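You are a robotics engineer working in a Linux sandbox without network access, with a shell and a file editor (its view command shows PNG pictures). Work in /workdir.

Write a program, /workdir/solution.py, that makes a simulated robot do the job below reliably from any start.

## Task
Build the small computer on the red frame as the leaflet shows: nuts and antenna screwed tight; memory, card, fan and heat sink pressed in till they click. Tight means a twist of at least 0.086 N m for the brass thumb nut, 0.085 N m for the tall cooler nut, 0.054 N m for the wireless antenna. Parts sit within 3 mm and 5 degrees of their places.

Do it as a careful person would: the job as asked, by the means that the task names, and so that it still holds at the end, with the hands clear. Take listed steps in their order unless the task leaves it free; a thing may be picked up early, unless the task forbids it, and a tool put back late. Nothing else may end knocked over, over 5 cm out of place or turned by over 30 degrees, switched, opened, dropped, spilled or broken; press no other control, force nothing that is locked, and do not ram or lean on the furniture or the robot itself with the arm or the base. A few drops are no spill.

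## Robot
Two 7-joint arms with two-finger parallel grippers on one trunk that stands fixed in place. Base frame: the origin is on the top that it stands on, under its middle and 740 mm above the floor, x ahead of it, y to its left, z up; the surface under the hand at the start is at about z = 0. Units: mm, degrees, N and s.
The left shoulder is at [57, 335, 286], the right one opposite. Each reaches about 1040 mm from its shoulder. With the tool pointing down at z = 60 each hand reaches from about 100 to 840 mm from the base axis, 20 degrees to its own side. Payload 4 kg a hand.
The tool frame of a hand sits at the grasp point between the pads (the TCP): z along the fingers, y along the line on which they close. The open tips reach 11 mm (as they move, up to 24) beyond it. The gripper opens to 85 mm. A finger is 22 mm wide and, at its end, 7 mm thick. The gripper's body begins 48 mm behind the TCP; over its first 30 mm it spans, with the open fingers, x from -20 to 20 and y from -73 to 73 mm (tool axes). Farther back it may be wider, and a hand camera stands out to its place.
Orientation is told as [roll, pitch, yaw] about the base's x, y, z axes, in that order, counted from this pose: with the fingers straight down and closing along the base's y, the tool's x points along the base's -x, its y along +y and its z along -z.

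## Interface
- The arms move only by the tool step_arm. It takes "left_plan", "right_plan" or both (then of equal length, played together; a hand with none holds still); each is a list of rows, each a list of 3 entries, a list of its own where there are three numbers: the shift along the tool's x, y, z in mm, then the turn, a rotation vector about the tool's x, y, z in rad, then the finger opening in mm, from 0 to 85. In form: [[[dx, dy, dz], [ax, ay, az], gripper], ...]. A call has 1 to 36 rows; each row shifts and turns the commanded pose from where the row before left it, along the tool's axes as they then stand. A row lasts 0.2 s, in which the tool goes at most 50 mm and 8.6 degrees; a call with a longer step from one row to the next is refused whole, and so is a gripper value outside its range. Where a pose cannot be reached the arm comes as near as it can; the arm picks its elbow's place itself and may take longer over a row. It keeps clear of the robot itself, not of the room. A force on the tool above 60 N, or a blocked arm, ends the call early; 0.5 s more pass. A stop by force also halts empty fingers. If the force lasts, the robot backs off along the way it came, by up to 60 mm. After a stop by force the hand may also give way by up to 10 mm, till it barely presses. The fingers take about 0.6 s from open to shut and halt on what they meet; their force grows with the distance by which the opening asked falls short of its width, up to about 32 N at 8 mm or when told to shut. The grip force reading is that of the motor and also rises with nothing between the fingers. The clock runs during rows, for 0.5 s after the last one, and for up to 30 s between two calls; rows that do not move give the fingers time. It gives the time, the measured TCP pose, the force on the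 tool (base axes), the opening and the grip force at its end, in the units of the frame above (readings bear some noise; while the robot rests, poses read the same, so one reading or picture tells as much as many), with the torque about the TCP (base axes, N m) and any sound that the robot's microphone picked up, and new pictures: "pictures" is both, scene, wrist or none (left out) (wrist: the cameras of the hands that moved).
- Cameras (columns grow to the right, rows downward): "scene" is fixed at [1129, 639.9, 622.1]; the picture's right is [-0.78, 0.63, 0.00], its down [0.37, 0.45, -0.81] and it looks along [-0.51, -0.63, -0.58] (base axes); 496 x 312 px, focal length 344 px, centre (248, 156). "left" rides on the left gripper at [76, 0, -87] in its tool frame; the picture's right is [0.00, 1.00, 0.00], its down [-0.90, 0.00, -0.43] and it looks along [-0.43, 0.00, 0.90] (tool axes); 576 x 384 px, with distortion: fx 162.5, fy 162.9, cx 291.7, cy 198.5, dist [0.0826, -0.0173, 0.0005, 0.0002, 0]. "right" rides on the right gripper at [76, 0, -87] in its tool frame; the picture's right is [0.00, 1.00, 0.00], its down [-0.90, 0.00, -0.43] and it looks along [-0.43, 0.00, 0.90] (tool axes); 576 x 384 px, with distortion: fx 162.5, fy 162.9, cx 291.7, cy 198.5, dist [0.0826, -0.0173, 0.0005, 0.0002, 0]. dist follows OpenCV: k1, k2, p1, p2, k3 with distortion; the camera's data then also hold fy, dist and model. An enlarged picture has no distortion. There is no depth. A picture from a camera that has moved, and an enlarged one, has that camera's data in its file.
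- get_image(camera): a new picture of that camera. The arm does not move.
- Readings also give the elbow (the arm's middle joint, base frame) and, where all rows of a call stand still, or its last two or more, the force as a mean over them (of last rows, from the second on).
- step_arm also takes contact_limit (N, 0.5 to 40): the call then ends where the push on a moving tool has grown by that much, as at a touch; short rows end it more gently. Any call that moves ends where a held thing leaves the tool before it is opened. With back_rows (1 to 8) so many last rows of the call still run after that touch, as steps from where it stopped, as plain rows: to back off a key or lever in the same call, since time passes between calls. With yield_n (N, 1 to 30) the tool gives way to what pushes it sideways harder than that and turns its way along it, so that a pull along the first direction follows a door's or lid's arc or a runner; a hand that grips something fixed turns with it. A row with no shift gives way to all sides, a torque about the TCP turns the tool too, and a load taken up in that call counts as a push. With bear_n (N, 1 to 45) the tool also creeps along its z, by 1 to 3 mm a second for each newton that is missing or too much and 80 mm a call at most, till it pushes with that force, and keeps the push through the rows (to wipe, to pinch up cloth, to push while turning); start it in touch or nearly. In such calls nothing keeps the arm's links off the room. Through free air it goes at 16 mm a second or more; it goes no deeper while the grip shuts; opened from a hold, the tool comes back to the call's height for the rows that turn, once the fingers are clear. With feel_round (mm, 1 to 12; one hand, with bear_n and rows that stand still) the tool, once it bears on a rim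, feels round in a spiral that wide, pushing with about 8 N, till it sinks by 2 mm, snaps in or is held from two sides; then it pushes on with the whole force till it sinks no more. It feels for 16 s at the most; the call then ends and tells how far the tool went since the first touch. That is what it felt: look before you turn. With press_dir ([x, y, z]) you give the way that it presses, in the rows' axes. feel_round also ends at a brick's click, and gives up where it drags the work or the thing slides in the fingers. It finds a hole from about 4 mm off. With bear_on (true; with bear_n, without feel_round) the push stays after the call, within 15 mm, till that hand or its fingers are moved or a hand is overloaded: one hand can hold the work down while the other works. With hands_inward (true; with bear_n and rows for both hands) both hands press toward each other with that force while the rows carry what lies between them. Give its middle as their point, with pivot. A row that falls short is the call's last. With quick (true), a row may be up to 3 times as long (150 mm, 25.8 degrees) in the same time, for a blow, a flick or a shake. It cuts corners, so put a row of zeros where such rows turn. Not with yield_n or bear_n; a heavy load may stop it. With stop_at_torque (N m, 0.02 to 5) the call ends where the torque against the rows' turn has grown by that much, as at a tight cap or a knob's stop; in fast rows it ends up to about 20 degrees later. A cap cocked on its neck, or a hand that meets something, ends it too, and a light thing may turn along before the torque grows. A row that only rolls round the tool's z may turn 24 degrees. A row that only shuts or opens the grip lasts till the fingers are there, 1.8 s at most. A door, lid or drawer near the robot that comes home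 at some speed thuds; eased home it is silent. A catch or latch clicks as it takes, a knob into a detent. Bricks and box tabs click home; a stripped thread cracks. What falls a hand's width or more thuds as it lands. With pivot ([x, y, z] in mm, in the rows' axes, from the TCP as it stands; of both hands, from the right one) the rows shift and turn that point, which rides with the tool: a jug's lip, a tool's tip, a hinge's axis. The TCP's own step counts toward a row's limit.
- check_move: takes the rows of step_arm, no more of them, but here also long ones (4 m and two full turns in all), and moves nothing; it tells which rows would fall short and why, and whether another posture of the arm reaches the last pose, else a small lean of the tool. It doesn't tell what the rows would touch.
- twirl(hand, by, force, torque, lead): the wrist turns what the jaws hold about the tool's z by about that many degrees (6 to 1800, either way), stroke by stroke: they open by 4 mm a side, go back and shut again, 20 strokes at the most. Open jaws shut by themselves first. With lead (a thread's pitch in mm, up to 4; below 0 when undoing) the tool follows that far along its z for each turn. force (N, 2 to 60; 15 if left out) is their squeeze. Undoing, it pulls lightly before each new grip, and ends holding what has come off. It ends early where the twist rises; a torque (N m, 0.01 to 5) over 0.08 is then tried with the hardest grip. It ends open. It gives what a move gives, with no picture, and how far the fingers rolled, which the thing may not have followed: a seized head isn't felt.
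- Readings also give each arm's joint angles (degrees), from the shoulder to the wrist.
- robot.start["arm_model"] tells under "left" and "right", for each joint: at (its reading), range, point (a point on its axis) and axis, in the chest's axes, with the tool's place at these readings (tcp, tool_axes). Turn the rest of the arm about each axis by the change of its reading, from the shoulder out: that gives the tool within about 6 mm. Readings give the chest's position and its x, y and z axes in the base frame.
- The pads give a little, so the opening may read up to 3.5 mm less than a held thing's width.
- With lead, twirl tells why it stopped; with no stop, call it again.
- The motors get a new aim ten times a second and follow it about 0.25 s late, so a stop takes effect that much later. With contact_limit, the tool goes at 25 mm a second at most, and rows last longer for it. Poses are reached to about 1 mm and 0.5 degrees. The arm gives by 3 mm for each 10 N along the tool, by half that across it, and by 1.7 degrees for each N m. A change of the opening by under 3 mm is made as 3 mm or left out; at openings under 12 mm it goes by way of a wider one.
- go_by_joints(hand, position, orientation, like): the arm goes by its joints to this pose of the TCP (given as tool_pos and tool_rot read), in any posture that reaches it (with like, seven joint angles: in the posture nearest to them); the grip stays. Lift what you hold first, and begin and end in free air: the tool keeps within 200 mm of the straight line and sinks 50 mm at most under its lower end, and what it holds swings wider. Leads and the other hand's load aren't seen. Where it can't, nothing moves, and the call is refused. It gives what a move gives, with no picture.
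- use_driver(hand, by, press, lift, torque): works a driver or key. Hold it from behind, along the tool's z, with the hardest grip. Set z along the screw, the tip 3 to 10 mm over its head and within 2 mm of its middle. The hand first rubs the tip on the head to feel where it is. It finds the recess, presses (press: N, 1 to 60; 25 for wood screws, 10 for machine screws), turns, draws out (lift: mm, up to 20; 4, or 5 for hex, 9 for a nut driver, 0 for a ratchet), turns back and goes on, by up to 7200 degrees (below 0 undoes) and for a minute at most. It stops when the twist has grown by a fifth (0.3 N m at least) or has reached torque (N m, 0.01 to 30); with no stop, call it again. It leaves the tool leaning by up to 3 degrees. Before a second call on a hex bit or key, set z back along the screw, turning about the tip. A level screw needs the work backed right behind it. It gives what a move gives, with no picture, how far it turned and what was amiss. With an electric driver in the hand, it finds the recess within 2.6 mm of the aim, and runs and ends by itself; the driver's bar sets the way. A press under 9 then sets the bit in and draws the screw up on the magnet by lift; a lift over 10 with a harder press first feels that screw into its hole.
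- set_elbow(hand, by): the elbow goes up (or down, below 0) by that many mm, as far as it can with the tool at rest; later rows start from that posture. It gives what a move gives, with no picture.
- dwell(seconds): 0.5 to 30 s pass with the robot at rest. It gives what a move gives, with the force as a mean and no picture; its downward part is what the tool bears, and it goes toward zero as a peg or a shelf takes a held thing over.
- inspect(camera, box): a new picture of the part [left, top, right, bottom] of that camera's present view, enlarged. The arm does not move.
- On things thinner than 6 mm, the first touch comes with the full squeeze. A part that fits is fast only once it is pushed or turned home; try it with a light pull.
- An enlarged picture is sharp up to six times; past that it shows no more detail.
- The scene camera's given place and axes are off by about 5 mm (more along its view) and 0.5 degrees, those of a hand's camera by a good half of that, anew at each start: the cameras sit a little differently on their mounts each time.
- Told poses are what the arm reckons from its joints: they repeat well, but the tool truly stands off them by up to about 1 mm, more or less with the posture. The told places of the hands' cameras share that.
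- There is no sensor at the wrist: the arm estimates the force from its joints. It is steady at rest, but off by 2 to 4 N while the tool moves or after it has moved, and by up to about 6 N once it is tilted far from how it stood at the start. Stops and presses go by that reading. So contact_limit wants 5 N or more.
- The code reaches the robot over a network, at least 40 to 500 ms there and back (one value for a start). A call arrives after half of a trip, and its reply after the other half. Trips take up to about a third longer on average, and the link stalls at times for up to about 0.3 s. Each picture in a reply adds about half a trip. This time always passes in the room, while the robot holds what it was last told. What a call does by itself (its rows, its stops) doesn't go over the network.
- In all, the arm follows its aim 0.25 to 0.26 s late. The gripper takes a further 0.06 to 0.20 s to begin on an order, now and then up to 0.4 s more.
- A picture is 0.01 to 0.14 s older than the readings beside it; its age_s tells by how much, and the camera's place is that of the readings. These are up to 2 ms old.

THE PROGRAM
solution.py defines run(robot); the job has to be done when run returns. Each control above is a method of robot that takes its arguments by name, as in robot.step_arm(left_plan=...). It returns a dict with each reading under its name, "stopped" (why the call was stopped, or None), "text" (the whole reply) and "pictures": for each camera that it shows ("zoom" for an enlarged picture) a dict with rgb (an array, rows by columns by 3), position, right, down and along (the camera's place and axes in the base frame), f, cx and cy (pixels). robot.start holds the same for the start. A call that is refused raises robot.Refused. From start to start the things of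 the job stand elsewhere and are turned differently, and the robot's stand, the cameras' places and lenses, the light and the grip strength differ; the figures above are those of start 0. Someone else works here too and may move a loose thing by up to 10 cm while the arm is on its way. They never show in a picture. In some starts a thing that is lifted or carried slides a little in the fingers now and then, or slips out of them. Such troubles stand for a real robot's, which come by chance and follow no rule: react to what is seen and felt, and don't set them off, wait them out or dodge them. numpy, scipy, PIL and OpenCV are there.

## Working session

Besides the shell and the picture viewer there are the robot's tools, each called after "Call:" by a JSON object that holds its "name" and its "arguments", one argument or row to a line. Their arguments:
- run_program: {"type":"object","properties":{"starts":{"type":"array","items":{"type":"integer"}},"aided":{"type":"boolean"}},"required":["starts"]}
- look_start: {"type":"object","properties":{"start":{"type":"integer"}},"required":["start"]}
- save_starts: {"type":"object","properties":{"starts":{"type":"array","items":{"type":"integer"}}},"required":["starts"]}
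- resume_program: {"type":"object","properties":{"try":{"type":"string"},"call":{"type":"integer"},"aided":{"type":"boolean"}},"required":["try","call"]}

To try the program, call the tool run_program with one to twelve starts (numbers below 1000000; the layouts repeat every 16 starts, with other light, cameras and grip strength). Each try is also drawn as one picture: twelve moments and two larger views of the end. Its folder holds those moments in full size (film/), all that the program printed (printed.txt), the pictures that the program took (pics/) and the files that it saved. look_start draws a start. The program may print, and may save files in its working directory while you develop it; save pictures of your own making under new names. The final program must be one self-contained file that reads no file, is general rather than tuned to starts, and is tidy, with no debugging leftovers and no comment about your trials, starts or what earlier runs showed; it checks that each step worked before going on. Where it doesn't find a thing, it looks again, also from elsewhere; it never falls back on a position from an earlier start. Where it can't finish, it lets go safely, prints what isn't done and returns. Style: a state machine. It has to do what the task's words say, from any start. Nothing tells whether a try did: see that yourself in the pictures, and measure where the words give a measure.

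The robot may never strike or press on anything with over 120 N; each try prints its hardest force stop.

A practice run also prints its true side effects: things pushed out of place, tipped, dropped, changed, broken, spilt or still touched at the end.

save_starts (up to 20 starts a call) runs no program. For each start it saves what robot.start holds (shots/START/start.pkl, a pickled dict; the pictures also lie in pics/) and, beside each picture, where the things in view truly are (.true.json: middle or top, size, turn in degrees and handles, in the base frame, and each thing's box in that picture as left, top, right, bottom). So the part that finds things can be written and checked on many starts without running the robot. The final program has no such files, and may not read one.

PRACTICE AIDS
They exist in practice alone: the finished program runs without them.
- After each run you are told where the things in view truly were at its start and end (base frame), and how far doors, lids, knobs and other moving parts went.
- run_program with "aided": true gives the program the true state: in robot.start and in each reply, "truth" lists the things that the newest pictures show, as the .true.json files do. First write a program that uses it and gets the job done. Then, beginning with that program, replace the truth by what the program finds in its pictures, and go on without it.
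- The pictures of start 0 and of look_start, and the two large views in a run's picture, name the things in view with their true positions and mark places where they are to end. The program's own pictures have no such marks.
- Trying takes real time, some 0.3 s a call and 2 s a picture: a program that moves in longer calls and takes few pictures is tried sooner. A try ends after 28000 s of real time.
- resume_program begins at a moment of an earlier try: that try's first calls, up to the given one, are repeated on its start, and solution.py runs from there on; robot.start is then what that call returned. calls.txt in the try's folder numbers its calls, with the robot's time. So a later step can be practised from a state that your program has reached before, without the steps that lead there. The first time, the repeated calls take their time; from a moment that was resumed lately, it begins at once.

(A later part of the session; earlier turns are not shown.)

```bash
cd /workdir && cat src/c_view.py src/d_tint.py src/d_trace.py
```

```text
# --------------------------------------------------------------------------
# Pictures, and fitting shapes to them.
# --------------------------------------------------------------------------

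class View:
    """One picture with its camera; for a hand's camera also the hand's pose and opening."""

    def __init__(self, picture, mount=np.eye(4), tones=None, tool=None, opening=85.0):
        self.rgb = picture['rgb']
        self.height, self.width = self.rgb.shape[:2]
        self.focal = np.array([picture['f'], picture.get('fy', picture['f'])])
        self.centre = np.array([picture['cx'], picture['cy']]) - 0.5
        self.bend = np.asarray(picture.get('dist', np.zeros(5)), float)
        self.told = axes_pose(picture['position'], picture['down'], picture['along'])
        self.pose = self.told @ mount
        self.tones, self.tool, self.opening = tones, tool, opening
        self.eye = self.pose[:3, 3]

    @cached_property
    def smooth(self):
        return smoothed(self.rgb)

    @cached_property
    def hsv(self):
        rgb = cv2.GaussianBlur(self.rgb, (0, 0), 0.8)
        return cv2.split(cv2.cvtColor(rgb if self.tones is None else cv2.LUT(rgb, self.tones), cv2.COLOR_RGB2HSV_FULL))

    @cached_property
    def edges(self):
        return edge_map(smoothed(self.rgb))

    def project(self, points, pose=None):
        pose = self.pose if pose is None else pose
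        x, y, z = pose[:3, :3].T.astype(points.dtype) @ points.reshape(-1, 3).T - (pose[:3, 3] @ pose[:3, :3]).astype(points.dtype)[:, None]
        flat = np.array([x, y]) / np.maximum(z, 1)
        if self.bend.any():
            square = np.minimum((flat ** 2).sum(0), 4)
            flat = flat * (1 + self.bend[0] * square + self.bend[1] * square ** 2)
        flat *= self.focal[:, None].astype(flat.dtype)
        flat += self.centre[:, None].astype(flat.dtype)
        return flat.T.reshape(*points.shape[:-1], 2)

    def on_level(self, pixels, z):
        """Where the lines of sight through these pixels meet the level z."""
        flat = bent = (np.asarray(pixels, float) - self.centre) / self.focal
        for _ in range(8 * self.bend.any()):
            square = np.minimum((flat ** 2).sum(-1, keepdims=True), 4.0)
            flat = bent / (1 + self.bend[0] * square + self.bend[1] * square ** 2)
        rays = np.concatenate([flat, np.ones_like(flat[..., :1])], -1) @ self.pose[:3, :3].T
        return self.eye + rays * (z - self.eye[2]) / np.minimum(rays[..., 2:], -1e-3)

    def scale(self, point):
        """Pixels per mm at a point."""
        return self.focal[0] / max((point - self.eye) @ self.pose[:3, 2], 20.0)

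    def holds(self, pixels, border=3):
        u, v = pixels[..., 0], pixels[..., 1]
        return (u > border) & (v > border) & (u < self.width - 1 - border) & (v < self.height - 1 - border)

    def frames(self, points, border=3):
        return self.holds(self.project(points), border)

    def sees(self, points, others=(), fingers=True):
        """Which points lie in the picture with neither the hand nor the other things in front."""
        clear = self.frames(points)
        if self.tool is not None and fingers:
            clear[clear] = ~piercing(self.tool, np.vstack(finger_solids(self.opening)), points[clear], self.eye, -0.8)
        for shape, pose in others:
            clear[clear] = ~piercing(pose, shape.solids, points[clear], self.eye, -0.3)
        return clear

    def soft_maps(self, tints, blur):
        """The maps of these colours, one under the other, and that of the edges, blurred by so many pixels and
        shrunk to suit; also the factor by which they are shrunk."""
        shrink = 2 ** int(np.log2(max(blur / 1.1, 1)))

        def soft(image, sigma):
            small = cv2.resize(image, None, fx=1 / shrink, fy=1 / shrink, interpolation=cv2.INTER_AREA)
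            return cv2.GaussianBlur(small, (0, 0), max(sigma / shrink, 0.3))

        return np.vstack([soft(tint_map(self.hsv, name), 0.6 * blur) for name in tints]), soft(self.edges, blur), shrink


def smoothed(rgb):
    return cv2.GaussianBlur(rgb.astype(np.float32), (0, 0), 0.8)


def sample(image, pixels):
    """Interpolated values of an image at pixels given in an array of any shape."""
    rows = np.ascontiguousarray(pixels, np.float32).reshape(len(pixels), -1, 2)
    values = [cv2.remap(image, part, None, cv2.INTER_LINEAR, borderMode=cv2.BORDER_REPLICATE)
              for part in np.array_split(rows, len(rows) // 30000 + 1)]
    return np.concatenate(values).reshape(*pixels.shape[:-1], *image.shape[2:])


def visible_edges(shape, pose, view, others=(), fingers=True):
    """The edge points in sight (in the shape's frame), their pixels and the edges' normals in the picture."""
    points, tangents = shape.edges(carry(inverse(pose), view.eye))
    placed = carry(pose, points)
    keep = view.sees(placed, others, fingers)
    keep[keep] = ~piercing(pose, shape.solids, placed[keep], view.eye)
    pixels = view.project(placed[keep])
    along = unit(view.project(carry(pose, points[keep] + 0.1 * tangents[keep])) - pixels)
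    return points[keep], pixels, along[:, ::-1] * (1, -1)


def edge_profiles(view, pixels, normals, reach):
    """The steps in colour along each normal, at every half pixel: their offsets, sizes and clearness."""
    offsets = np.arange(-np.ceil(reach) - 1.5, np.ceil(reach) + 1.6, 0.5)
    along = normals[:, ::-1] * (1, -1)
    spots = (pixels[:, None, None] + offsets[None, :, None, None] * normals[:, None, None]
             + np.array([-1.5, 0, 1.5])[None, None, :, None] * along[:, None, None])
    colours = sample(view.smooth, spots).mean(2)
    size = np.linalg.norm(colours[:, 2:] - colours[:, :-2], axis=2)
    return offsets[1:-1], size, np.tanh(size / (7 + 0.07 * colours[:, 1:-1].mean(2)))


def match_edges(view, pixels, normals, reach):
    """For each point, how far along its normal the likeliest edge lies, and how clear that edge is."""
    offsets, size, clear = edge_profiles(view, pixels, normals, reach)
    before, here, after = size[:, :-2], size[:, 1:-1], size[:, 2:]
    peak = (here >= before) & (here > after)
    merit = peak * clear[:, 1:-1] * here ** 0.3 * np.exp(-(offsets[1:-1] / reach) ** 2)
    rows, best = np.arange(len(pixels)), merit.argmax(1)
    a, b, c = before[rows, best], here[rows, best], after[rows, best]
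    fine = np.clip(0.25 * (a - c) / np.minimum(a - 2 * b + c, -1e-6), -0.5, 0.5)
    return offsets[1:-1][best] + fine, clear[:, 1:-1][rows, best] * peak[rows, best]


@dataclass
class Sighting:
    """A shape in a picture. place(x) gives the shape's pose and the camera's pose for the unknowns x."""
    shape: Shape
    view: View
    place: object
    others: tuple = ()
    fingers: bool = True


def adjust(sightings, sigma, reaches):
    """Moves the unknowns (prior: zero, give or take sigma) till the shapes' edges lie on the pictures' edges.

    Returns the unknowns and the share of the visible edges that found support.
    """
    sigma = np.asarray(sigma, float)
    x, support = np.zeros(len(sigma)), 0.0
    for reach in reaches:
        slopes, misses, weights, limits = [], [], [], []
        for item in sightings:
            pose, camera = item.place(x)
            seen_as = item.view.pose @ inverse(camera) @ pose
            points, pixels, normals = visible_edges(item.shape, seen_as, item.view, item.others, item.fingers)
            if len(points) < 4:
                continue
            limit = max(1.5, reach * item.view.scale(carry(seen_as, points.mean(0))))
            miss, weight = match_edges(item.view, pixels, normals, limit)
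            moved = [item.place(x + 0.01 * axis) for axis in np.eye(len(x))]
            slopes.append(np.column_stack([
                ((item.view.project(carry(p, points), c) - pixels) * normals).sum(1) / 0.01 for p, c in moved]))
            misses.append(miss)
            weights.append(weight ** 2)
            limits.append(np.full(len(miss), limit))
        if not misses:
            return x, 0.0
        slope, miss, weight, limit = (np.concatenate(v) for v in (slopes, misses, weights, limits))
        step = np.zeros(len(x))
        for _ in range(6):
            trust = 0.3 * weight / (1 + ((miss - slope @ step) / (0.4 * limit)) ** 2) ** 2
            step = np.linalg.solve(slope.T @ (slope * trust[:, None]) + np.diag(sigma ** -2),
                                   slope.T @ (trust * miss) - x / sigma ** 2)
        x = x + step
        support = np.mean((np.abs(miss - slope @ step) < 0.8 * limit) & (weight > 0.15))
    return x, support


def fit(shape, pose, views, sigma, others=(), reaches=(2.0, 1.4, 1.0, 0.7, 0.5, 0.4), axes=np.eye(4)):
    """The pose near this one that suits the pictures best, and its share of supported edges; sigma counts along the axes."""
    local = inverse(axes) @ pose @ shift(shape.middle)

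    def placed(x):
        return axes @ nudged(local, x) @ shift(-shape.middle)

    x, support = adjust([Sighting(shape, view, lambda x, view=view: (placed(x), view.pose), others) for view in views], sigma, reaches)
    return placed(x), support


# --------------------------------------------------------------------------
# Searching pictures for a shape, by its colours and its edges.
# --------------------------------------------------------------------------

# Each colour: its hue and the width round it, the ramp of its saturation and that of its brightness.
TINTS = {
    'red': (5, 9, (0.5, 0.62), (0.1, 0.2)),
    'mat': (202, 10, (0.2, 0.33), (0.15, 0.25)),
    'wood': (34, 6, (0.25, 0.38), (0.15, 0.25)),
    'green': (138, 32, (0.15, 0.35), (0.04, 0.1)),
    'brass': (39, 8, (0.6, 0.74), (0.1, 0.2)),
    'olive': (108, 62, (0.2, 0.33), (0.06, 0.12)),
    'orange': (22, 6, (0.5, 0.68), (0.35, 0.5)),
    'copper': (24, 22, (0.02, 0.15), (0.05, 0.15)),
    'purple': (270, 20, (0.25, 0.45), (0.08, 0.16)),
    'teal': (181, 12, (0.55, 0.75), (0.05, 0.12)),
    'blue': (222, 12, (0.55, 0.72), (0.0, 0.05)),
    'pale': (0, 180, (0.33, 0.2), (0.25, 0.4)),
    'grey': (0, 180, (0.3, 0.18), (0.0, 0.05)),
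    'steel': (25, 25, (0.5, 0.36), (0.6, 0.45)),
    'black': (0, 180, (-1, 0), (0.42, 0.26)),
    'glare': (58, 7, (0.06, 0.14), (0.9, 0.97)),
}
ALSO = {'brass': 'glare', 'olive': 'brass', 'steel': 'grey'}


def ramp(values, start, end):
    return np.clip((values - start) / (end - start), 0, 1)


@lru_cache(None)
def tint_tables(name):
    middle, width, saturations, values = TINTS[name]
    levels = np.arange(256) / 255
    tables = ramp(np.abs(wrapped(358.6 * levels - middle)), width + 6, width), ramp(levels, *saturations), ramp(levels, *values)
    return np.uint8(np.round(255 * np.array(tables)))


def tint_map(hsv, name):
    """A map, from 0 to 255, of how well each pixel shows this colour."""
    def both(a, b):
        return cv2.multiply(a, b, scale=1 / 255)

    if name == 'any':
        return np.full_like(hsv[0], 200)
    if name == 'ground':
        return cv2.max(both(tint_map(hsv, 'mat'), ~tint_map(hsv, 'blue')), both(tint_map(hsv, 'wood'), ~tint_map(hsv, 'brass')))
    hue, saturation, value = map(cv2.LUT, hsv, tint_tables(name))
    tint = both(both(hue, saturation), value)
    return cv2.max(tint, tint_map(hsv, ALSO[name])) if name in ALSO else tint


def tone_curves(views):
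    """The table that gives the red frame and the blue mat in a camera's pictures their usual colours."""
    usual = np.log([(197, 62, 43), (99, 151, 184)])
    shown = np.log([np.percentile(np.vstack([view.rgb[tint_map(view.hsv, name) > 100] for view in views] + [np.exp(colour)]), 65, axis=0) + 0.5
                    for name, colour in zip(('red', 'mat'), usual)])
    gamma = np.clip((shown[0] - shown[1]) @ (usual[0] - usual[1]) / ((shown[0] - shown[1]) ** 2).sum(), 0.75, 1.45)
    gains = np.exp((usual - gamma * shown).mean(0))
    return np.uint8(np.clip(gains * np.arange(256)[:, None, None] ** gamma, 0, 255))


def edge_map(rgb):
    """Thin edges as vectors: their length (up to 1000) tells how clear an edge is, their angle is twice that of its normal."""
    across, down = (cv2.Sobel(rgb, cv2.CV_32F, *order, scale=1 / 8) for order in ((1, 0), (0, 1)))
    total = np.ones((1, 3), np.float32)
    doubled = cv2.transform(across * across - down * down, total), cv2.transform(2 * across * down, total)
    square, angle = cv2.cartToPolar(*doubled)
    pixels, normals = np.dstack(np.indices(square.shape, np.float32)[::-1]), np.dstack([np.cos(angle / 2), np.sin(angle / 2)])
    crest = (square >= sample(square, pixels + normals)) & (square >= sample(square, pixels - normals))
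    clear = 1000 * crest * np.tanh(square / (4 + 0.022 * cv2.transform(rgb, total)) ** 2) / (square + 1e-6)
    return np.dstack([clear * part for part in doubled]).astype(np.int16)


SIGHTS = unit([(np.cos(2.4 * k) * np.sqrt(1 - z * z), np.sin(2.4 * k) * np.sqrt(1 - z * z), z)
               for k, z in enumerate(np.linspace(-1, 1, 260))])


def spread(chosen, weights=None, count=48):
    """The numbers of so many items, evenly drawn from the chosen ones (from all, if none is chosen)."""
    numbers = np.flatnonzero(chosen | ~chosen.any())
    total = np.cumsum(np.ones(len(numbers)) if weights is None else weights[numbers])
    return numbers[np.searchsorted(total, (np.arange(count) + 0.5) / count * total[-1])]


@lru_cache(None)
def aspect(shape, number):
    """What shows of a shape along one line of sight: spots and their colours, edge points and their
    directions, points of the outline and the ways out from them."""
    eye, here = shape.middle + (200 + shape.radius) * SIGHTS[number], np.eye(4)
    colours = np.array([shape.palette.index(name) for name in shape.tints])
    order = np.argsort(colours, kind='stable')
    spots, colours = shape.spots[order], colours[order]
    shown = ~piercing(here, shape.solids, spots, eye)
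    # A small patch of its own colour tells more than its size alone would say.
    painted = spread(shown, (np.bincount(colours, shown)[colours] + 1) ** -0.5)
    points, tangents = (values[::1 + len(shape.points) // 400] for values in shape.edges(eye))
    shown = ~piercing(here, shape.solids, points, eye)
    rims, ways = np.vstack([points, points]), unit(np.cross(np.vstack([tangents, -tangents]), SIGHTS[number]))
    outside = np.tile(shown, 2)
    for out in (1.5, 4):
        outside[outside] = ~piercing(here, shape.solids, eye + 3 * (rims + out * ways - eye)[outside], eye)
    edge, rim = spread(shown), spread(outside)
    return np.float32([spots[painted], points[edge], tangents[edge], rims[rim], ways[rim]]), colours[painted]


def nearness(view, others, over):
    """A map of how far from the camera the hand or one of the other things is, where one shows and stands over that level."""
    depth = np.full((view.height, view.width), 10000, np.int16)
    corners = [carry(pose, shape.corners) for shape, pose in others]
    corners += [carry(view.tool, box_corners(box)) for box in np.vstack(finger_solids(view.opening))] if view.tool is not None else []
< truncated lines 300-364 >
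...32(255), shown[1]), (np.clip(along * (width / 400), 0, 1), shown[2])]
            for k, (values, valid) in enumerate(terms):
                sums[k, inside] += np.einsum('ij,ij->i', values, valid) * stride
                counts[k, inside] += np.count_nonzero(valid, axis=1) * stride
        logs = np.log(0.08 + 0.92 * (sums + 0.3) / (counts + 1))
        colour = ((logs * counts)[:tints].sum(0) - 12) / (counts[:tints].sum(0) + 6)
        return np.exp(0.45 * colour + 0.25 * logs[-2] + 0.3 * logs[-1]) * (1 - 0.5 * np.exp(-counts[-1] / 20))


def jolted(poses, steps, middle):
    """Each pose turned about the thing's middle and shifted by its step."""
    out = poses.copy()
    out[:, :3, :3] = Rotation.from_rotvec(steps[:, 3:], degrees=True).as_matrix() @ poses[:, :3, :3]
    out[:, :3, 3] += steps[:, :3] + (poses[:, :3, :3] - out[:, :3, :3]) @ middle
    return out


def climb(likeness, poses, sigma, blurs, cost=None, tries=80):
    """Improves each pose by trying ever smaller jolts; returns the poses and their scores, the best first."""
    chance, shape = np.random.default_rng(0), likeness.shape
    for blur in blurs:
        steps = chance.normal(size=(len(poses), tries, 6)) * sigma * blur / blurs[0]
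        steps *= chance.uniform(0.2, 1, (len(poses), tries, 1)) * (chance.random(steps.shape) < 0.7)
        steps[:, 0] = 0
        trials = jolted(np.repeat(poses, tries, 0), steps.reshape(-1, 6), shape.middle)
        scores = (likeness(trials, blur) - (cost(trials) if cost else 0)).reshape(len(poses), tries)
        poses, scores = trials[scores.argmax(1) + tries * np.arange(len(poses))], scores.max(1)
    order = np.argsort(-scores)
    return poses[order], scores[order]


def distinct(poses, scores, shape, distance, places=6, each=4):
    """The best poses that are unlike each other: a few at each of a few places."""
    order = np.argsort(-scores)
    middles, axes, kept = (poses[:, :3, :3] @ shape.middle + poses[:, :3, 3])[order], poses[order, :3, :3], []
    free = np.ones(len(order), bool)
    while free.any() and len(kept) < places * each:
        first = free.argmax()
        kept.append(first)
        away = np.linalg.norm(middles - middles[first], axis=1)
        free &= (away > distance) | ((axes * axes[first]).sum((1, 2)) < 1 + 2 * np.cos(np.radians(25)))
        if (away[kept] < 2 * distance).sum() >= each:
            free &= away > 2 * distance
    return poses[order[kept]]


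def likely_places(likeness, grid, level, blur):
    """The points of the grid over which, at that level, most views show the shape's colours and not the ground."""
    shows, seen, tops = np.zeros(len(grid)), np.zeros(len(grid)), grid + level * Z
    for view, depth, inside in zip(likeness.views, likeness.depths, likeness.chosen(tops, 5)):
        if len(inside):
            pixels, distances = view.project(tops[inside]), np.linalg.norm(tops[inside] - view.eye, axis=1)
            clear = view.holds(pixels) & (sample(depth, pixels) > distances + likeness.behind)
            _, maps, edges, shrink = likeness.soft_maps(view, blur * view.focal[0] / distances.mean())
            maps = maps.reshape(-1, *edges.shape[:2]) / np.float32(255)
            ground = maps[-1] * (likeness.tints[-1] != 'any')
            shows[inside] += clear * sample(np.minimum(maps[:-1].sum(0), 1 - ground), (pixels + 0.5) / shrink - 0.5)
            seen[inside] += clear
    shares = shows / (seen + 0.5)
    return grid[np.argsort(-shares)[:min((shares > 0.3).sum(), 700)]]


def sweep_views(likeness, stances, region, levels, turns):
    """Likely poses of a thing that rests in one of these stances, on one of these levels, anywhere in the region."""
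    shape = likeness.shape
    pitch = float(np.clip(np.sqrt(shape.radius * np.ptp(shape.bounds, axis=0).min()) / 4.5, 2.5, 12))
    grid = np.stack(np.meshgrid(*(np.arange(low, high + pitch, pitch) for low, high in region), [0.0]), -1).reshape(-1, 3)
    poses = []
    for stance, level in itertools.product(stances, levels):
        rested = shape.rested(shift(-carry(stance, shape.middle)) @ stance, level)
        whole = 360 / turns if abs(stance[2, 2]) > 0.9 else 360
        yawed = [turn(Z, yaw) @ rested for yaw in np.arange(0, whole, min(np.degrees(1.4 * pitch / shape.radius), 24))]
        places = likely_places(likeness, grid, shape.heights(rested)[1], 0.6 * pitch)
        batch = np.tile(yawed, (len(places), 1, 1))
        batch[:, :3, 3] += np.repeat(places, len(yawed), 0)
        if len(batch):
            poses.append(batch[np.argsort(-likeness(batch, 0.6 * pitch, stride=4, most=3))[:600]])
    if not poses:
        return np.zeros((0, 4, 4)), np.zeros(0)
    poses = np.concatenate(poses)
    scores = likeness(poses, 0.5 * pitch)

    def afloat(trials):
        lowest = (trials[:, 2, :3] @ box_corners(shape.bounds).T).min(1) + trials[:, 2, 3]
        return 0.02 * (np.maximum(min(levels) - 5 - lowest, 0) + np.maximum(lowest - max(levels) - 4, 0))

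    spin, blurs = np.degrees(pitch / shape.radius), np.geomspace(0.5 * pitch, 0.7, 8)
    sigma = 0.7 * np.array([pitch, pitch, pitch, 1.5 * spin, 1.5 * spin, spin])
    poses, scores = climb(likeness, distinct(poses, scores, shape, 2 * pitch, 6, 3), sigma, blurs[:3], afloat, 50)
    return climb(likeness, distinct(poses, scores, shape, 2 * pitch, 4, 2), sigma * blurs[3] / blurs[0], blurs[3:], afloat, 60)


# --------------------------------------------------------------------------
# Telling from close by exactly how a shape lies.
# --------------------------------------------------------------------------

BEARINGS = 12


def edge_fields(view, scale):
    """For each of a few bearings of an edge's normal, and each pixel: how far the nearest such edge is along that normal
    and altogether, and how much that speaks for an edge at the pixel, which is little where such edges are everywhere."""
    clear, doubled = cv2.cartToPolar(*np.float32(np.moveaxis(view.edges, 2, 0)))
    rows, columns = np.indices(clear.shape, np.float32)
    fields = np.zeros((BEARINGS, *clear.shape, 3), np.int8)
    for bearing, fields_here in zip(np.arange(BEARINGS) * np.pi / BEARINGS, fields):
        edges = (clear > 250) & (np.cos(doubled - np.float32(2 * bearing)) > 0.9)
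        edges[0, 0] = True
        distance, labels = cv2.distanceTransformWithLabels(np.uint8(~edges), cv2.DIST_L2, 3, labelType=cv2.DIST_LABEL_PIXEL)
        along = columns * np.float32(np.cos(bearing)) + rows * np.float32(np.sin(bearing))
        near = np.exp(-0.5 * (distance / np.float32(max(0.4 * scale, 1.2))) ** 2)
        chance = cv2.blur(near, (int(9 * scale),) * 2) + 0.04
        for k, values in enumerate((along[edges][labels - 1] - along, distance, 30 * np.log(0.35 + 0.65 * near / chance))):
            fields_here[..., k] = np.clip(values, -127, 127).round()
    return fields


@lru_cache(3000)
def wires(shape, sight):
    """Evenly spread points on the edges that show along a line of sight, their directions, and the length that each stands for."""
    eye = shape.middle + (120 + shape.radius / 2) * unit(sight)
    points, tangents = shape.edges(eye)
    lengths = np.linalg.norm(np.cross(tangents, unit(points - eye)), axis=1) * shape.spacing
    shown = ~piercing(np.eye(4), shape.solids, points, eye)
    chosen = spread(shown, lengths + 1e-3, 144)
    return np.float32([points[chosen], tangents[chosen]]), lengths[shown].sum() / len(chosen)


class Tracer(Likeness):
    """Draws many poses of a shape at once onto the edges in enlarged pictures, and tells how much speaks for each."""

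    def __init__(self, shape, views, near, *others, **options):
        super().__init__(shape, views, *others, **options)
        self.fields = [edge_fields(view, view.scale(near)) for view in views]

    def wires(self, poses, view):
        sights = np.einsum('nji,nj->ni', poses[:, :3, :3], view.eye - carry(poses, self.shape.middle))
        sights, rows = np.unique((9 * unit(sights)).round(), axis=0, return_inverse=True)
        return [np.array(column)[rows.ravel()] for column in zip(*(wires(self.shape, tuple(sight)) for sight in sights))]

    def traced(self, poses, number, wired):
        """For each edge point: its place from the thing's middle, the way in which a shift moves it across its edge, how far
        it has to go that way, how far its nearest edge is, how much that speaks for it, and whether it can be seen."""
        view, seen_as = self.views[number], np.float32(inverse(self.views[number].pose) @ poses)
        points, tangents = np.moveaxis(wired @ seen_as[:, None, :3, :3].swapaxes(-1, -2), 1, 0)
        x, y, z = np.moveaxis(points + seen_as[:, None, :3, 3], -1, 0)
        x, y, pitch = x / z, y / z, z / np.float32(view.focal[0])
        bearing = np.arctan2(tangents[..., 0] - x * tangents[..., 2], y * tangents[..., 2] - tangents[..., 1])
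        sector = (bearing * (BEARINGS / np.pi)).round().astype(int)
        pixels = np.stack([x, y], -1) * np.float32(view.focal) + np.float32(view.centre)
        column, row = np.moveaxis(pixels.round().clip(0, (view.width - 1, view.height - 1)).astype(int), -1, 0)
        across, distance, merit = np.moveaxis(self.fields[number][sector % BEARINGS, row, column], -1, 0)
        cos, sin = np.cos(bearing), np.sin(bearing)
        across = np.where(sector // BEARINGS % 2, -across, across) + (column - pixels[..., 0]) * cos + (row - pixels[..., 1]) * sin
        middles = carry(seen_as, self.shape.middle)
        shown = view.holds(pixels) & (self.depths[number][row, column] > np.linalg.norm(middles, axis=1)[:, None] + self.behind)
        back = np.float32(view.pose[:3, :3].T)
        levers = (points + np.float32(seen_as[:, :3, 3] - middles)[:, None]) @ back
        return levers, np.stack([cos, sin, -cos * x - sin * y], -1) @ back, across * pitch, distance * pitch, merit / 30, shown

    def pulled(self, poses, sigma, reaches, axes=np.eye(4)):
        """The poses, each drawn onto the edges within these reaches, in steps of about sigma along the axes."""
        turned = np.kron(np.eye(2), axes[:3, :3])
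        stiffness = turned @ np.diag(np.maximum(sigma, 1e-3) ** -2.0) @ turned.T
        for round_, reach in enumerate(reaches):
            if round_ % 3 == 0:
                wired = [self.wires(poses, view)[0] for view in self.views]
            normal, pull = np.tile(stiffness, (len(poses), 1, 1)), 0
            for number in range(len(self.views)):
                levers, ways, misses, distances, _, shown = self.traced(poses, number, wired[number])
                slopes = np.concatenate([ways, np.radians(np.cross(levers, ways))], -1)
                trusted = (slopes * np.float32(shown / (1 + (distances / reach) ** 2) ** 2 / reach)[..., None]).swapaxes(1, 2)
                normal, pull = normal + trusted @ slopes, pull + trusted @ np.float32(misses[..., None])
            poses = jolted(poses, np.linalg.solve(normal, pull)[..., 0], self.shape.middle)
        return poses

    def evidence(self, poses):
        """For each pose, how much its edges speak for it, for each millimetre of the thing's size and each view."""
        total = 0
        for number, view in enumerate(self.views):
            wired, length = self.wires(poses, view)
            *_, merits, shown = self.traced(poses, number, wired)
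            total = total + (merits * shown).sum(1) * length
        return total / (10 * self.shape.radius * len(self.views))

    def worth(self, poses):
        """What the edges and the colours together say for each pose."""
        return self.evidence(poses) + 0.6 * np.log(self(poses, 1.0, stride=2) / 0.6)


def round_about(shape, poses, count, size):
    """So many poses, strewn round these by about that much or less."""
    chance = np.random.default_rng(count + len(poses))
    steps = chance.normal(size=(count, 6)) * size * chance.uniform(0.1, 1, (count, 1)) * (chance.random((count, 6)) < 0.7)
    return jolted(poses[np.arange(count) % len(poses)], steps, shape.middle)


def settle(tracer, pose, ways, starts, upright):
    """The pose that the pictures bear out best, and its worth: near this one, turned in one of these ways, or near the other starts.

    A pose on its side has to be worth so much more than an upright one.
    """
    shape, ways = tracer.shape, shift(tracer.shape.middle) @ ways @ shift(-tracer.shape.middle)

    def likely(poses, count):
        trials = round_about(shape, np.array(poses), 25 * count, (8, 8, 4, 25, 25, 8))
        return list(trials[np.argsort(-tracer(trials, 2.5, stride=3))[:count]])

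    trials, best = [*round_about(shape, pose[None], 60, 5 * shape.step), *likely([*(pose @ ways), *(shape.levelled(pose) @ ways)], 200)], []
    trials = np.array(trials + (likely(starts, 100) if starts else []))
    for rounds in range(1, 8):
        trials = np.array([*best, *tracer.pulled(trials, 2 * shape.step, (4, 2.8, 2, 1.4, 1, 0.6))])
        worths = tracer.worth(trials) - upright * np.minimum(1 - trials[:, 2, 2], 1)
        marks, free, best = carry(trials, shape.landmarks), worths.copy(), []
        while len(best) < 14 and np.isfinite(free).any():
            best.append(trials[free.argmax()])
            free[np.abs(marks - marks[free.argmax()]).max((1, 2)) < 2 + 0.3 * len(best)] = -np.inf
        if rounds >= 4 and worths.max() < worths[0] + 0.03:
            break
        trials = np.concatenate([round_about(shape, np.array(best[:1] * 3 + best[:3] + best), 180 + rounds, 6 * shape.step * (1, 1, 1, 1.5, 1.5, 1)),
                                 round_about(shape, best[0] @ ways, 50 + rounds, 4 * shape.step)])
    return best[0], worths.max()


def marks_on(shape, pose, view):
    """The edges that a picture shows on a held thing, as points on it and directions: mainly those that lie across
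    the way in which it may slide. None if there are too few."""
    clear, doubled = cv2.cartToPolar(*np.float32(np.moveaxis(view.edges, 2, 0)))
    rows, columns = np.nonzero(clear > 500)
    seen_as, bearings = inverse(pose) @ view.pose, doubled[rows, columns] / 2
    eye, rays = seen_as[:3, 3], np.c_[(np.c_[columns, rows] - view.centre) / view.focal, np.ones(len(rows))] @ seen_as[:3, :3].T
    depths = np.concatenate([entries(shape.solids, eye, eye + part, -0.7) for part in np.array_split(rays, 12)])
    on = np.isfinite(depths)
    points, bearings = eye + (depths[on, None] + 0.7) * rays[on], bearings[on]
    seen = view.sees(carry(pose, points))
    if seen.sum() < 40:
        return None
    tangents = np.c_[-np.sin(bearings), np.cos(bearings)] @ seen_as[:3, :2].T
    return np.float32([points, tangents])[:, spread(seen, np.sin(bearings) ** 4 + 0.03, 240)]


class Tracker(Tracer):
    """Traces a thing by the marks that an earlier picture showed on it."""

    def __init__(self, shape, view, near, marks):
        super().__init__(shape, [view], near, behind=-1e3)
        self.marks = marks

    def wires(self, poses, view):
        return self.marks[None], 10 * self.shape.radius / self.marks.shape[1]
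```

```bash
cd /workdir && sed -n 112,185p src/d_tint.py; cat src/e_arm.py
```

```text
    corners = [carry(pose, shape.corners) for shape, pose in others]
    corners += [carry(view.tool, box_corners(box)) for box in np.vstack(finger_solids(view.opening))] if view.tool is not None else []
    boxes = np.vstack([np.zeros((0, 3)), *corners]).reshape(-1, 8, 3)
    boxes = boxes[(boxes[..., 2].max(1) > over) & (((boxes - view.eye) @ view.pose[:3, 2]).min(1) > 5)]
    distances, pixels = np.linalg.norm(boxes.mean(1) - view.eye, axis=1), view.project(boxes).round().astype(np.int32)
    for box in np.argsort(-distances):
        cv2.fillConvexPoly(depth, cv2.convexHull(np.ascontiguousarray(pixels[box])), int(distances[box]))
    return depth


class Likeness:
    """Scores many poses of a shape at once, from 0 to 1, by how well its colours and edges show in the views.

    Other things hide it if they stand over the given level, unless they are that far behind it.
    """

    def __init__(self, shape, views, others=(), behind=1e3, over=-1.0, ground='ground'):
        self.shape, self.views, self.behind = shape, views, behind
        self.tints = shape.palette + (ground,)
        self.depths = [nearness(view, others, over) for view in views]
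        self.maps = {}

    def soft_maps(self, view, blur):
        blur = 0.7 * 1.5 ** max(round(np.log(blur / 0.7) / np.log(1.5)), 0)
        if self.maps.get(view, (None,))[0] != blur:
            self.maps[view] = blur, *view.soft_maps(self.tints, blur)
        return self.maps[view]

    def chosen(self, middles, most):
        """For each view, the numbers of the places for which it is among the best."""
        faults = []
        for view, depth in zip(self.views, self.depths):
            pixels, distances = view.project(middles), np.linalg.norm(middles - view.eye, axis=1)
            inset = np.minimum(pixels, (view.width, view.height) - pixels).min(1) * distances / view.focal[0] / self.shape.radius
            hidden = sample(depth, pixels) < distances + self.behind
            faults.append(np.where(inset > -0.9, distances + 150 * np.clip(0.8 - inset, 0, 2) + 150 * hidden, np.inf))
        worst = np.sort(faults, axis=0)[:most][-1]
        return [np.flatnonzero(np.isfinite(fault) & (fault <= worst)) for fault in faults]

    def __call__(self, poses, blur, stride=1, most=5):
        if len(poses) > 1500 * stride:
            return np.concatenate([self(part, blur, stride, most) for part in np.array_split(poses, len(poses) // (1200 * stride) + 1)])
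        shape, tints = self.shape, len(self.shape.palette)
        sums, counts = np.zeros((2, tints + 2, len(poses)))
        middles = poses[:, :3, :3] @ shape.middle + poses[:, :3, 3]
        for view, depth, inside in zip(self.views, self.depths, self.chosen(middles, most)):
            if not len(inside):
                continue
            axes, origins = np.float32(poses[inside, :3, :3].transpose(0, 2, 1)), np.float32(poses[inside, None, :3, 3])
            sights = np.einsum('nij,nj->ni', axes, view.eye - middles[inside])
            numbers, rows = np.unique(np.float32(sights).dot(SIGHTS.T.astype(np.float32)).argmax(1), return_inverse=True)
            places, colours = (np.array(column) for column in zip(*(aspect(shape, number) for number in numbers)))
            spots, points, tangents, rims, ways = places[..., ::stride, :].swapaxes(0, 1)
            places = np.hstack([spots, rims + (1.5 + blur) * ways, points, points + tangents])[rows] @ axes + origins
            pixels = view.project(places).reshape(len(inside), 4, -1, 2).swapaxes(0, 1)
            shown = view.holds(pixels[:3]) & (np.stack([sample(depth, part) for part in pixels[:3]])
                                              > np.linalg.norm(sights, axis=1)[:, None] + self.behind)
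            width, tint_maps, edges, shrink = self.soft_maps(view, blur * view.focal[0] / np.linalg.norm(sights, axis=1).mean())
            u, v = np.moveaxis(pixels[3] - pixels[2], -1, 0)
            pixels = (pixels[:3] + 0.5) / shrink - 0.5
            found, colours = sample(edges, pixels[2]), colours[rows, ::stride]
            along = (found[..., 0] * (v * v - u * u) - found[..., 1] * (2 * u * v)) / (u * u + v * v + 1e-9)
            pixels[0, ..., 1] += len(edges) * colours
            pixels[1, ..., 1] += len(edges) * tints
            painted = sample(tint_maps, pixels[0]) / np.float32(255)
            terms = [(painted, shown[0] & (colours == k)) for k in range(tints)]
            terms += [(sample(tint_maps, pixels[1]) / np.float32(255), shown[1]), (np.clip(along * (width / 400), 0, 1), shown[2])]
            for k, (values, valid) in enumerate(terms):
                sums[k, inside] += np.einsum('ij,ij->i', values, valid) * stride
                counts[k, inside] += np.count_nonzero(valid, axis=1) * stride
        logs = np.log(0.08 + 0.92 * (sums + 0.3) / (counts + 1))
        colour = ((logs * counts)[:tints].sum(0) - 12) / (counts[:tints].sum(0) + 6)
        return np.exp(0.45 * colour + 0.25 * logs[-2] + 0.3 * logs[-1]) * (1 - 0.5 * np.exp(-counts[-1] / 20))



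# --------------------------------------------------------------------------
# The arms.
# --------------------------------------------------------------------------

class Trouble(Exception):
    """A step didn't work out."""


class Dropped(Trouble):
    """The held thing is no longer between the fingers."""


@dataclass
class Load:
    """A part in a hand: the grip that was meant, its pose in the tool's frame, and the marks that it showed when it was taken."""
    part: object
    grip: object
    pose: np.ndarray
    marks: np.ndarray = None


class Arm:
    """One arm with its gripper and its camera."""

    UPPER, FORE, WRIST = 420.8, 314.4, 309.5    # shoulder to elbow, elbow to wrist, wrist to TCP
    REACH = 728.0                               # shoulder to wrist, with the elbow still a little bent
    GIVE = np.array([0.15, 0.15, 0.3])          # mm for each newton, along the tool's axes
    MOUNT = shift(76.35, 0, -87.25) @ turn(Y, -25.5) @ turn(Z, 90)      # the camera, as told, in the tool's frame

    def __init__(self, robot, name):
        self.robot, self.name = robot, name
        self.side = 1 if name == 'left' else -1
        start = robot.start
        self.shoulder = np.add(start['chest position'], start['arm_model'][name]['point'][1])
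        self.heard, self.load, self.asked = [], None, 85.0
        self.lens, self.mount_error, self.tones = View(start['pictures'][name]), np.eye(4), None
        self.anchor, self.bias = np.zeros((2, 3))       # added to the places told of the camera and of the tool
        self.note(start)
        self.resync()
        self.rest_pose = self.posed((400, 500 * self.side, 330), -Z, 0)

    # -- readings

    def note(self, reply):
        position, angles = reply[self.name + '_tool_pos'], reply[self.name + '_tool_rot']
        self.pose = shift(position + self.bias)
        self.pose[:3, :3] = Rotation.from_euler('xyz', angles, degrees=True).as_matrix() @ DOWNWARD[:3, :3]
        self.opening = reply[self.name + '_grip_width']
        self.force = np.array(reply[self.name + '_force'])
        self.roll = self.side * reply[self.name + '_joint angles'][6]
        self.time, self.said = reply['time'], reply['text']
        self.heard += re.findall(r'heard: (.*)', self.said)
        if self.load:
            self.load.part.pose = self.pose @ self.load.pose

    def resync(self):
        self.aim, self.samples = self.pose, 1

    # -- reach

    def limbs(self, poses):
        """Where the elbow, held up, and the wrist are."""
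        wrist = poses[..., :3, 3] - self.WRIST * poses[..., :3, 2]
        stretch = np.linalg.norm(wrist - self.shoulder, axis=-1, keepdims=True)
        way = (wrist - self.shoulder) / stretch
        along = np.minimum((stretch ** 2 + self.FORE ** 2 - self.UPPER ** 2) / (2 * stretch), self.FORE)
        return wrist - along * way + np.sqrt(np.maximum(self.FORE ** 2 - along ** 2, 0)) * unit(Z - way[..., 2:] * way), wrist

    def posture(self, poses):
        """The wrist's distance from the shoulder and the angles of its three joints; at a roll of 0 the camera is outermost."""
        elbow, wrist = self.limbs(poses)
        forearm, axis = unit(wrist - elbow), poses[..., :3, 2]
        hinge = unit(np.cross(forearm, axis))
        return (np.linalg.norm(wrist - self.shoulder, axis=-1), angle_about(forearm, unit(np.cross(Z, wrist - self.shoulder)), hinge),
                angle_between(forearm, axis), angle_about(axis, hinge, -poses[..., :3, 1]))

    def effort(self, poses, lift=0.0):
        """How awkward these poses are; infinite where the arm can't take them or rise from them by the lift."""
        stretch, twist, bend, roll = self.posture(raised(poses, lift))
        elbow, wrist = self.limbs(poses)
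        able = ((stretch > 265) & (stretch <= self.REACH) & (np.abs(twist) < 110) & (bend > 12) & (bend < 110) & (np.abs(roll) < 150)
                & (self.side * wrist[..., 1] > -290) & (self.side * poses[..., 1, 3] > -300))
        excess = [(stretch - 700) / 40, (np.abs(roll) - 100) / 50, (40 - bend) / 25, (np.abs(twist) - 70) / 40]
        return np.where(able, (np.maximum(excess, 0) ** 2).sum(0), np.inf)

    def posed(self, position, axis, roll):
        pose = axes_pose(position, np.cross(axis, np.subtract(position, self.shoulder)), axis)
        return pose @ turn(Z, roll - self.posture(pose)[3])

    def within_reach(self, pose, limit=REACH - 2):
        """The pose, leaning outward about the TCP as far as is needed to reach it."""
        leans = np.arange(0, 50, 0.5)[:, None] * unit(np.cross(pose[:3, 3] - self.shoulder, Z))
        wrists = pose[:3, 3] - self.WRIST * Rotation.from_rotvec(leans, degrees=True).apply(pose[:3, 2].copy())
        return nudged(pose, np.r_[0, 0, 0, leans[np.maximum(np.linalg.norm(wrists - self.shoulder, axis=1), limit).argmin()]])

    def aimed(self, point, back, roll):
        """The tool pointing at a point from so far back, as upright as the arm can hold it."""
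        axis = self.within_reach(self.posed(point + back * Z, -Z, roll))[:3, 2]
        return self.posed(point - back * axis, axis, roll)

    def off(self, pose, part, spare=8.0):
        """The tool's pose, drawn up along its fingers' faces till their tips are over the part."""
        way = unit(Z - pose[2, 1] * pose[:3, 1])
        lowest = carry(pose, box_corners(((-11, -20, 0), (11, 20, 25.5))))[:, 2].min()
        return self.within_reach(shift(way / way[2] * max(part.corners[:, 2].max() + spare - lowest, spare)) @ pose, self.REACH + 2)

    def sweep(self, start, end):
        """Poses from start to end, along which the hand rolls the way that its last joint allows."""
        first, last = self.posture(start)[3], self.posture(end)[3]
        first -= 360 * round((first - self.roll) / 360)
        count = 1 + int(max(abs(last - first) / 16, apart(start, end)[0] / 45, angle_between(start[:3, 2], end[:3, 2]) / 12))
        poses = []
        for share in np.arange(1, count) / count:
            between = start + share * (end - start)
            poses.append(self.within_reach(self.posed(between[:3, 3], unit(between[:3, 2]), first + share * (last - first))))
        return poses + [end]

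    # -- moves

    def rows(self, poses, step):
        """Rows through the poses; a number among them is the fingers' opening from there on."""
        rows, here = [], self.aim
        for goal in poses:
            if np.ndim(goal) == 0:
                self.asked = float(goal)
                continue
            distance, angle = apart(here, goal)
            count = int(np.ceil(max(distance / step, angle / 8.4) - 1e-4))
            stride = gap(here, goal) / max(count, 1)
            for _ in range(count):
                axes = here[:3, :3].T
                rows.append([(axes @ stride[:3]).tolist(), np.radians(axes @ stride[3:]).tolist(), self.asked])
                here = nudged(here, stride)
        return rows

    def rest_rows(self, count):
        return [[[0, 0, 0], [0, 0, 0], self.asked]] * count

    def roll_rows(self, degrees, advance=0.0):
        count = max(1, int(np.ceil(abs(degrees) / 23.5)))
        return [[[0, 0, advance / count], [0, 0, np.radians(degrees / count)], self.asked]] * count

    def play(self, rows, **options):
        """Runs rows; returns why they were cut short, or None."""
        for first in range(0, len(rows), 36):
            reply = self.robot.step_arm(**{self.name + '_plan': rows[first:first + 36]}, **options)
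            self.note(reply)
            if reply['stopped']:
                self.resync()
            if self.load and ('left the tool' in self.said or self.opening < self.load.grip.widths[0] - 5):
                raise Dropped('it slipped out of the fingers')
            if reply['stopped']:
                return reply['stopped']
        return None

    def move(self, *poses, step=46.0, rest=0, **options):
        """Goes through the poses in straight lines; returns why it was cut short, or None."""
        stopped = self.play(self.rows(poses, step) + self.rest_rows(rest), **options)
        distance, angle = apart(self.pose, poses[-1])
        if stopped or distance > 3 or angle > 2:
            self.resync()
        else:
            # The rows count from the commanded pose, which the readings show only to within the joints' play.
            self.samples = min(self.samples + 1, 3)
            self.aim = nudged(poses[-1], gap(poses[-1], self.pose) / self.samples)
        return stopped

    def go(self, *poses, **options):
        """A move through free air, which has to arrive."""
        stopped = self.move(*poses, **options)
        if not stopped and 3 < apart(self.pose, poses[-1])[0] < 30:
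            stopped = self.move(poses[-1], step=15, rest=2)
        distance, angle = apart(self.pose, poses[-1])
        if stopped or distance > 6 or angle > 4:
            raise Trouble(f'the {self.name} arm did not arrive ({stopped or "out of reach"})')

    def creep(self, *poses):
        """Goes slowly till it arrives or touches something; returns the way that is left."""
        if self.move(*poses, step=4.5, contact_limit=7) and apart(self.pose, poses[-1])[0] > 1.5:
            self.move(poses[-1], step=3, contact_limit=9)
        return apart(self.pose, poses[-1])[0]

    def pressing(self, force):
        """The aim that makes the tool push straight down from where it is."""
        return self.pose @ shift(-force * self.GIVE * self.pose[2, :3])

    def feel_round(self, force=8):
        """Lets what is held sink into an opening that it has just missed; tells whether it was felt to be in."""
        stopped = self.play(self.rest_rows(10), bear_n=force, feel_round=3, press_dir=(-self.pose[2, :3]).tolist())
        inside = 'held from two sides' in self.said
        self.resync()
        if not stopped:
            self.aim = self.pressing(force)
            self.move(self.pose, step=3)
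        return inside

    def push(self, force):
        """Pushes down from a touch with about this force, and comes back."""
        start, deep = self.aim, self.pressing(force)
        rows = self.rows([deep], 2.5)
        self.aim = deep
        rows += self.rest_rows(3) + self.rows([start], 5)
        self.aim = start
        self.play(rows)

    def grip(self, opening):
        self.asked = float(np.clip(opening, 0, 85))
        self.play(self.rest_rows(3))

    def stroke(self, degrees, back, width, pitch):
        """Turns what is between the fingers, following its thread, lets go of it and rolls back."""
        advance, self.asked = pitch * degrees / 360, width - 2
        rows = self.rest_rows(2) + self.roll_rows(degrees, advance) + self.rest_rows(2)
        self.asked = slack(width)
        stopped = self.play(rows + self.rest_rows(2) + self.roll_rows(-back, -advance) + self.rest_rows(1))
        self.resync()
        if stopped:
            raise Trouble(f'the turning was stopped ({stopped})')

    def twirl(self, **options):
        """Tells whether the twist rose to the torque that was asked for."""
        self.note(self.robot.twirl(hand=self.name, **options))
        self.resync()
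        self.asked = min(self.opening, 85.0)
        return 'rose to the torque' in self.said

    def unwind(self):
        """Goes by the joints to a plain posture, elbow up, at the arm's own side."""
        goal = self.rest_pose
        angles = Rotation.from_matrix(goal[:3, :3] @ DOWNWARD[:3, :3]).as_euler('xyz', degrees=True)
        like = [-self.side * heading(goal[:3, 3] - self.shoulder), 10, 0, 90, 0, 80, 0]
        try:
            self.note(self.robot.go_by_joints(hand=self.name, position=goal[:3, 3].tolist(), orientation=angles.tolist(), like=like))
            self.resync()
        except self.robot.Refused:
            self.go(*self.sweep(self.aim, goal))

    # -- pictures

    def look(self, box):
        picture = self.robot.inspect(camera=self.name, box=[round(v) for v in box])['pictures']['zoom']
        view = View({**picture, 'position': picture['position'] + self.anchor}, self.mount_error, self.tones, opening=self.opening)
        view.tool = view.told @ inverse(self.MOUNT)
        # The tool's readings stand a little off its camera's; they are brought into line with the pictures.
        miss = gap(self.pose, view.tool)[:3]
        self.bias, self.pose = self.bias + miss / 2, view.tool
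        self.aim = shift(miss / 2) @ self.aim
        return view

    def look_at(self, points, margin=10.0):
        """An enlarged picture that takes in these points."""
        camera = self.pose @ self.MOUNT @ self.mount_error
        pixels = self.lens.project(np.atleast_2d(points), camera)
        size = np.array([self.lens.width, self.lens.height])
        spare = margin * self.lens.focal[0] / np.linalg.norm(np.mean(np.atleast_2d(points), 0) - camera[:3, 3])
        low, high = np.clip(pixels.min(0) - spare, 0, size), np.clip(pixels.max(0) + spare, 0, size)
        half = size * np.clip(((high - low) / size).max(), 1 / 6, 0.8) / 2
        middle = np.clip((low + high) / 2, half, size - half)
        return self.look([*(middle - half), *(middle + half)])
```

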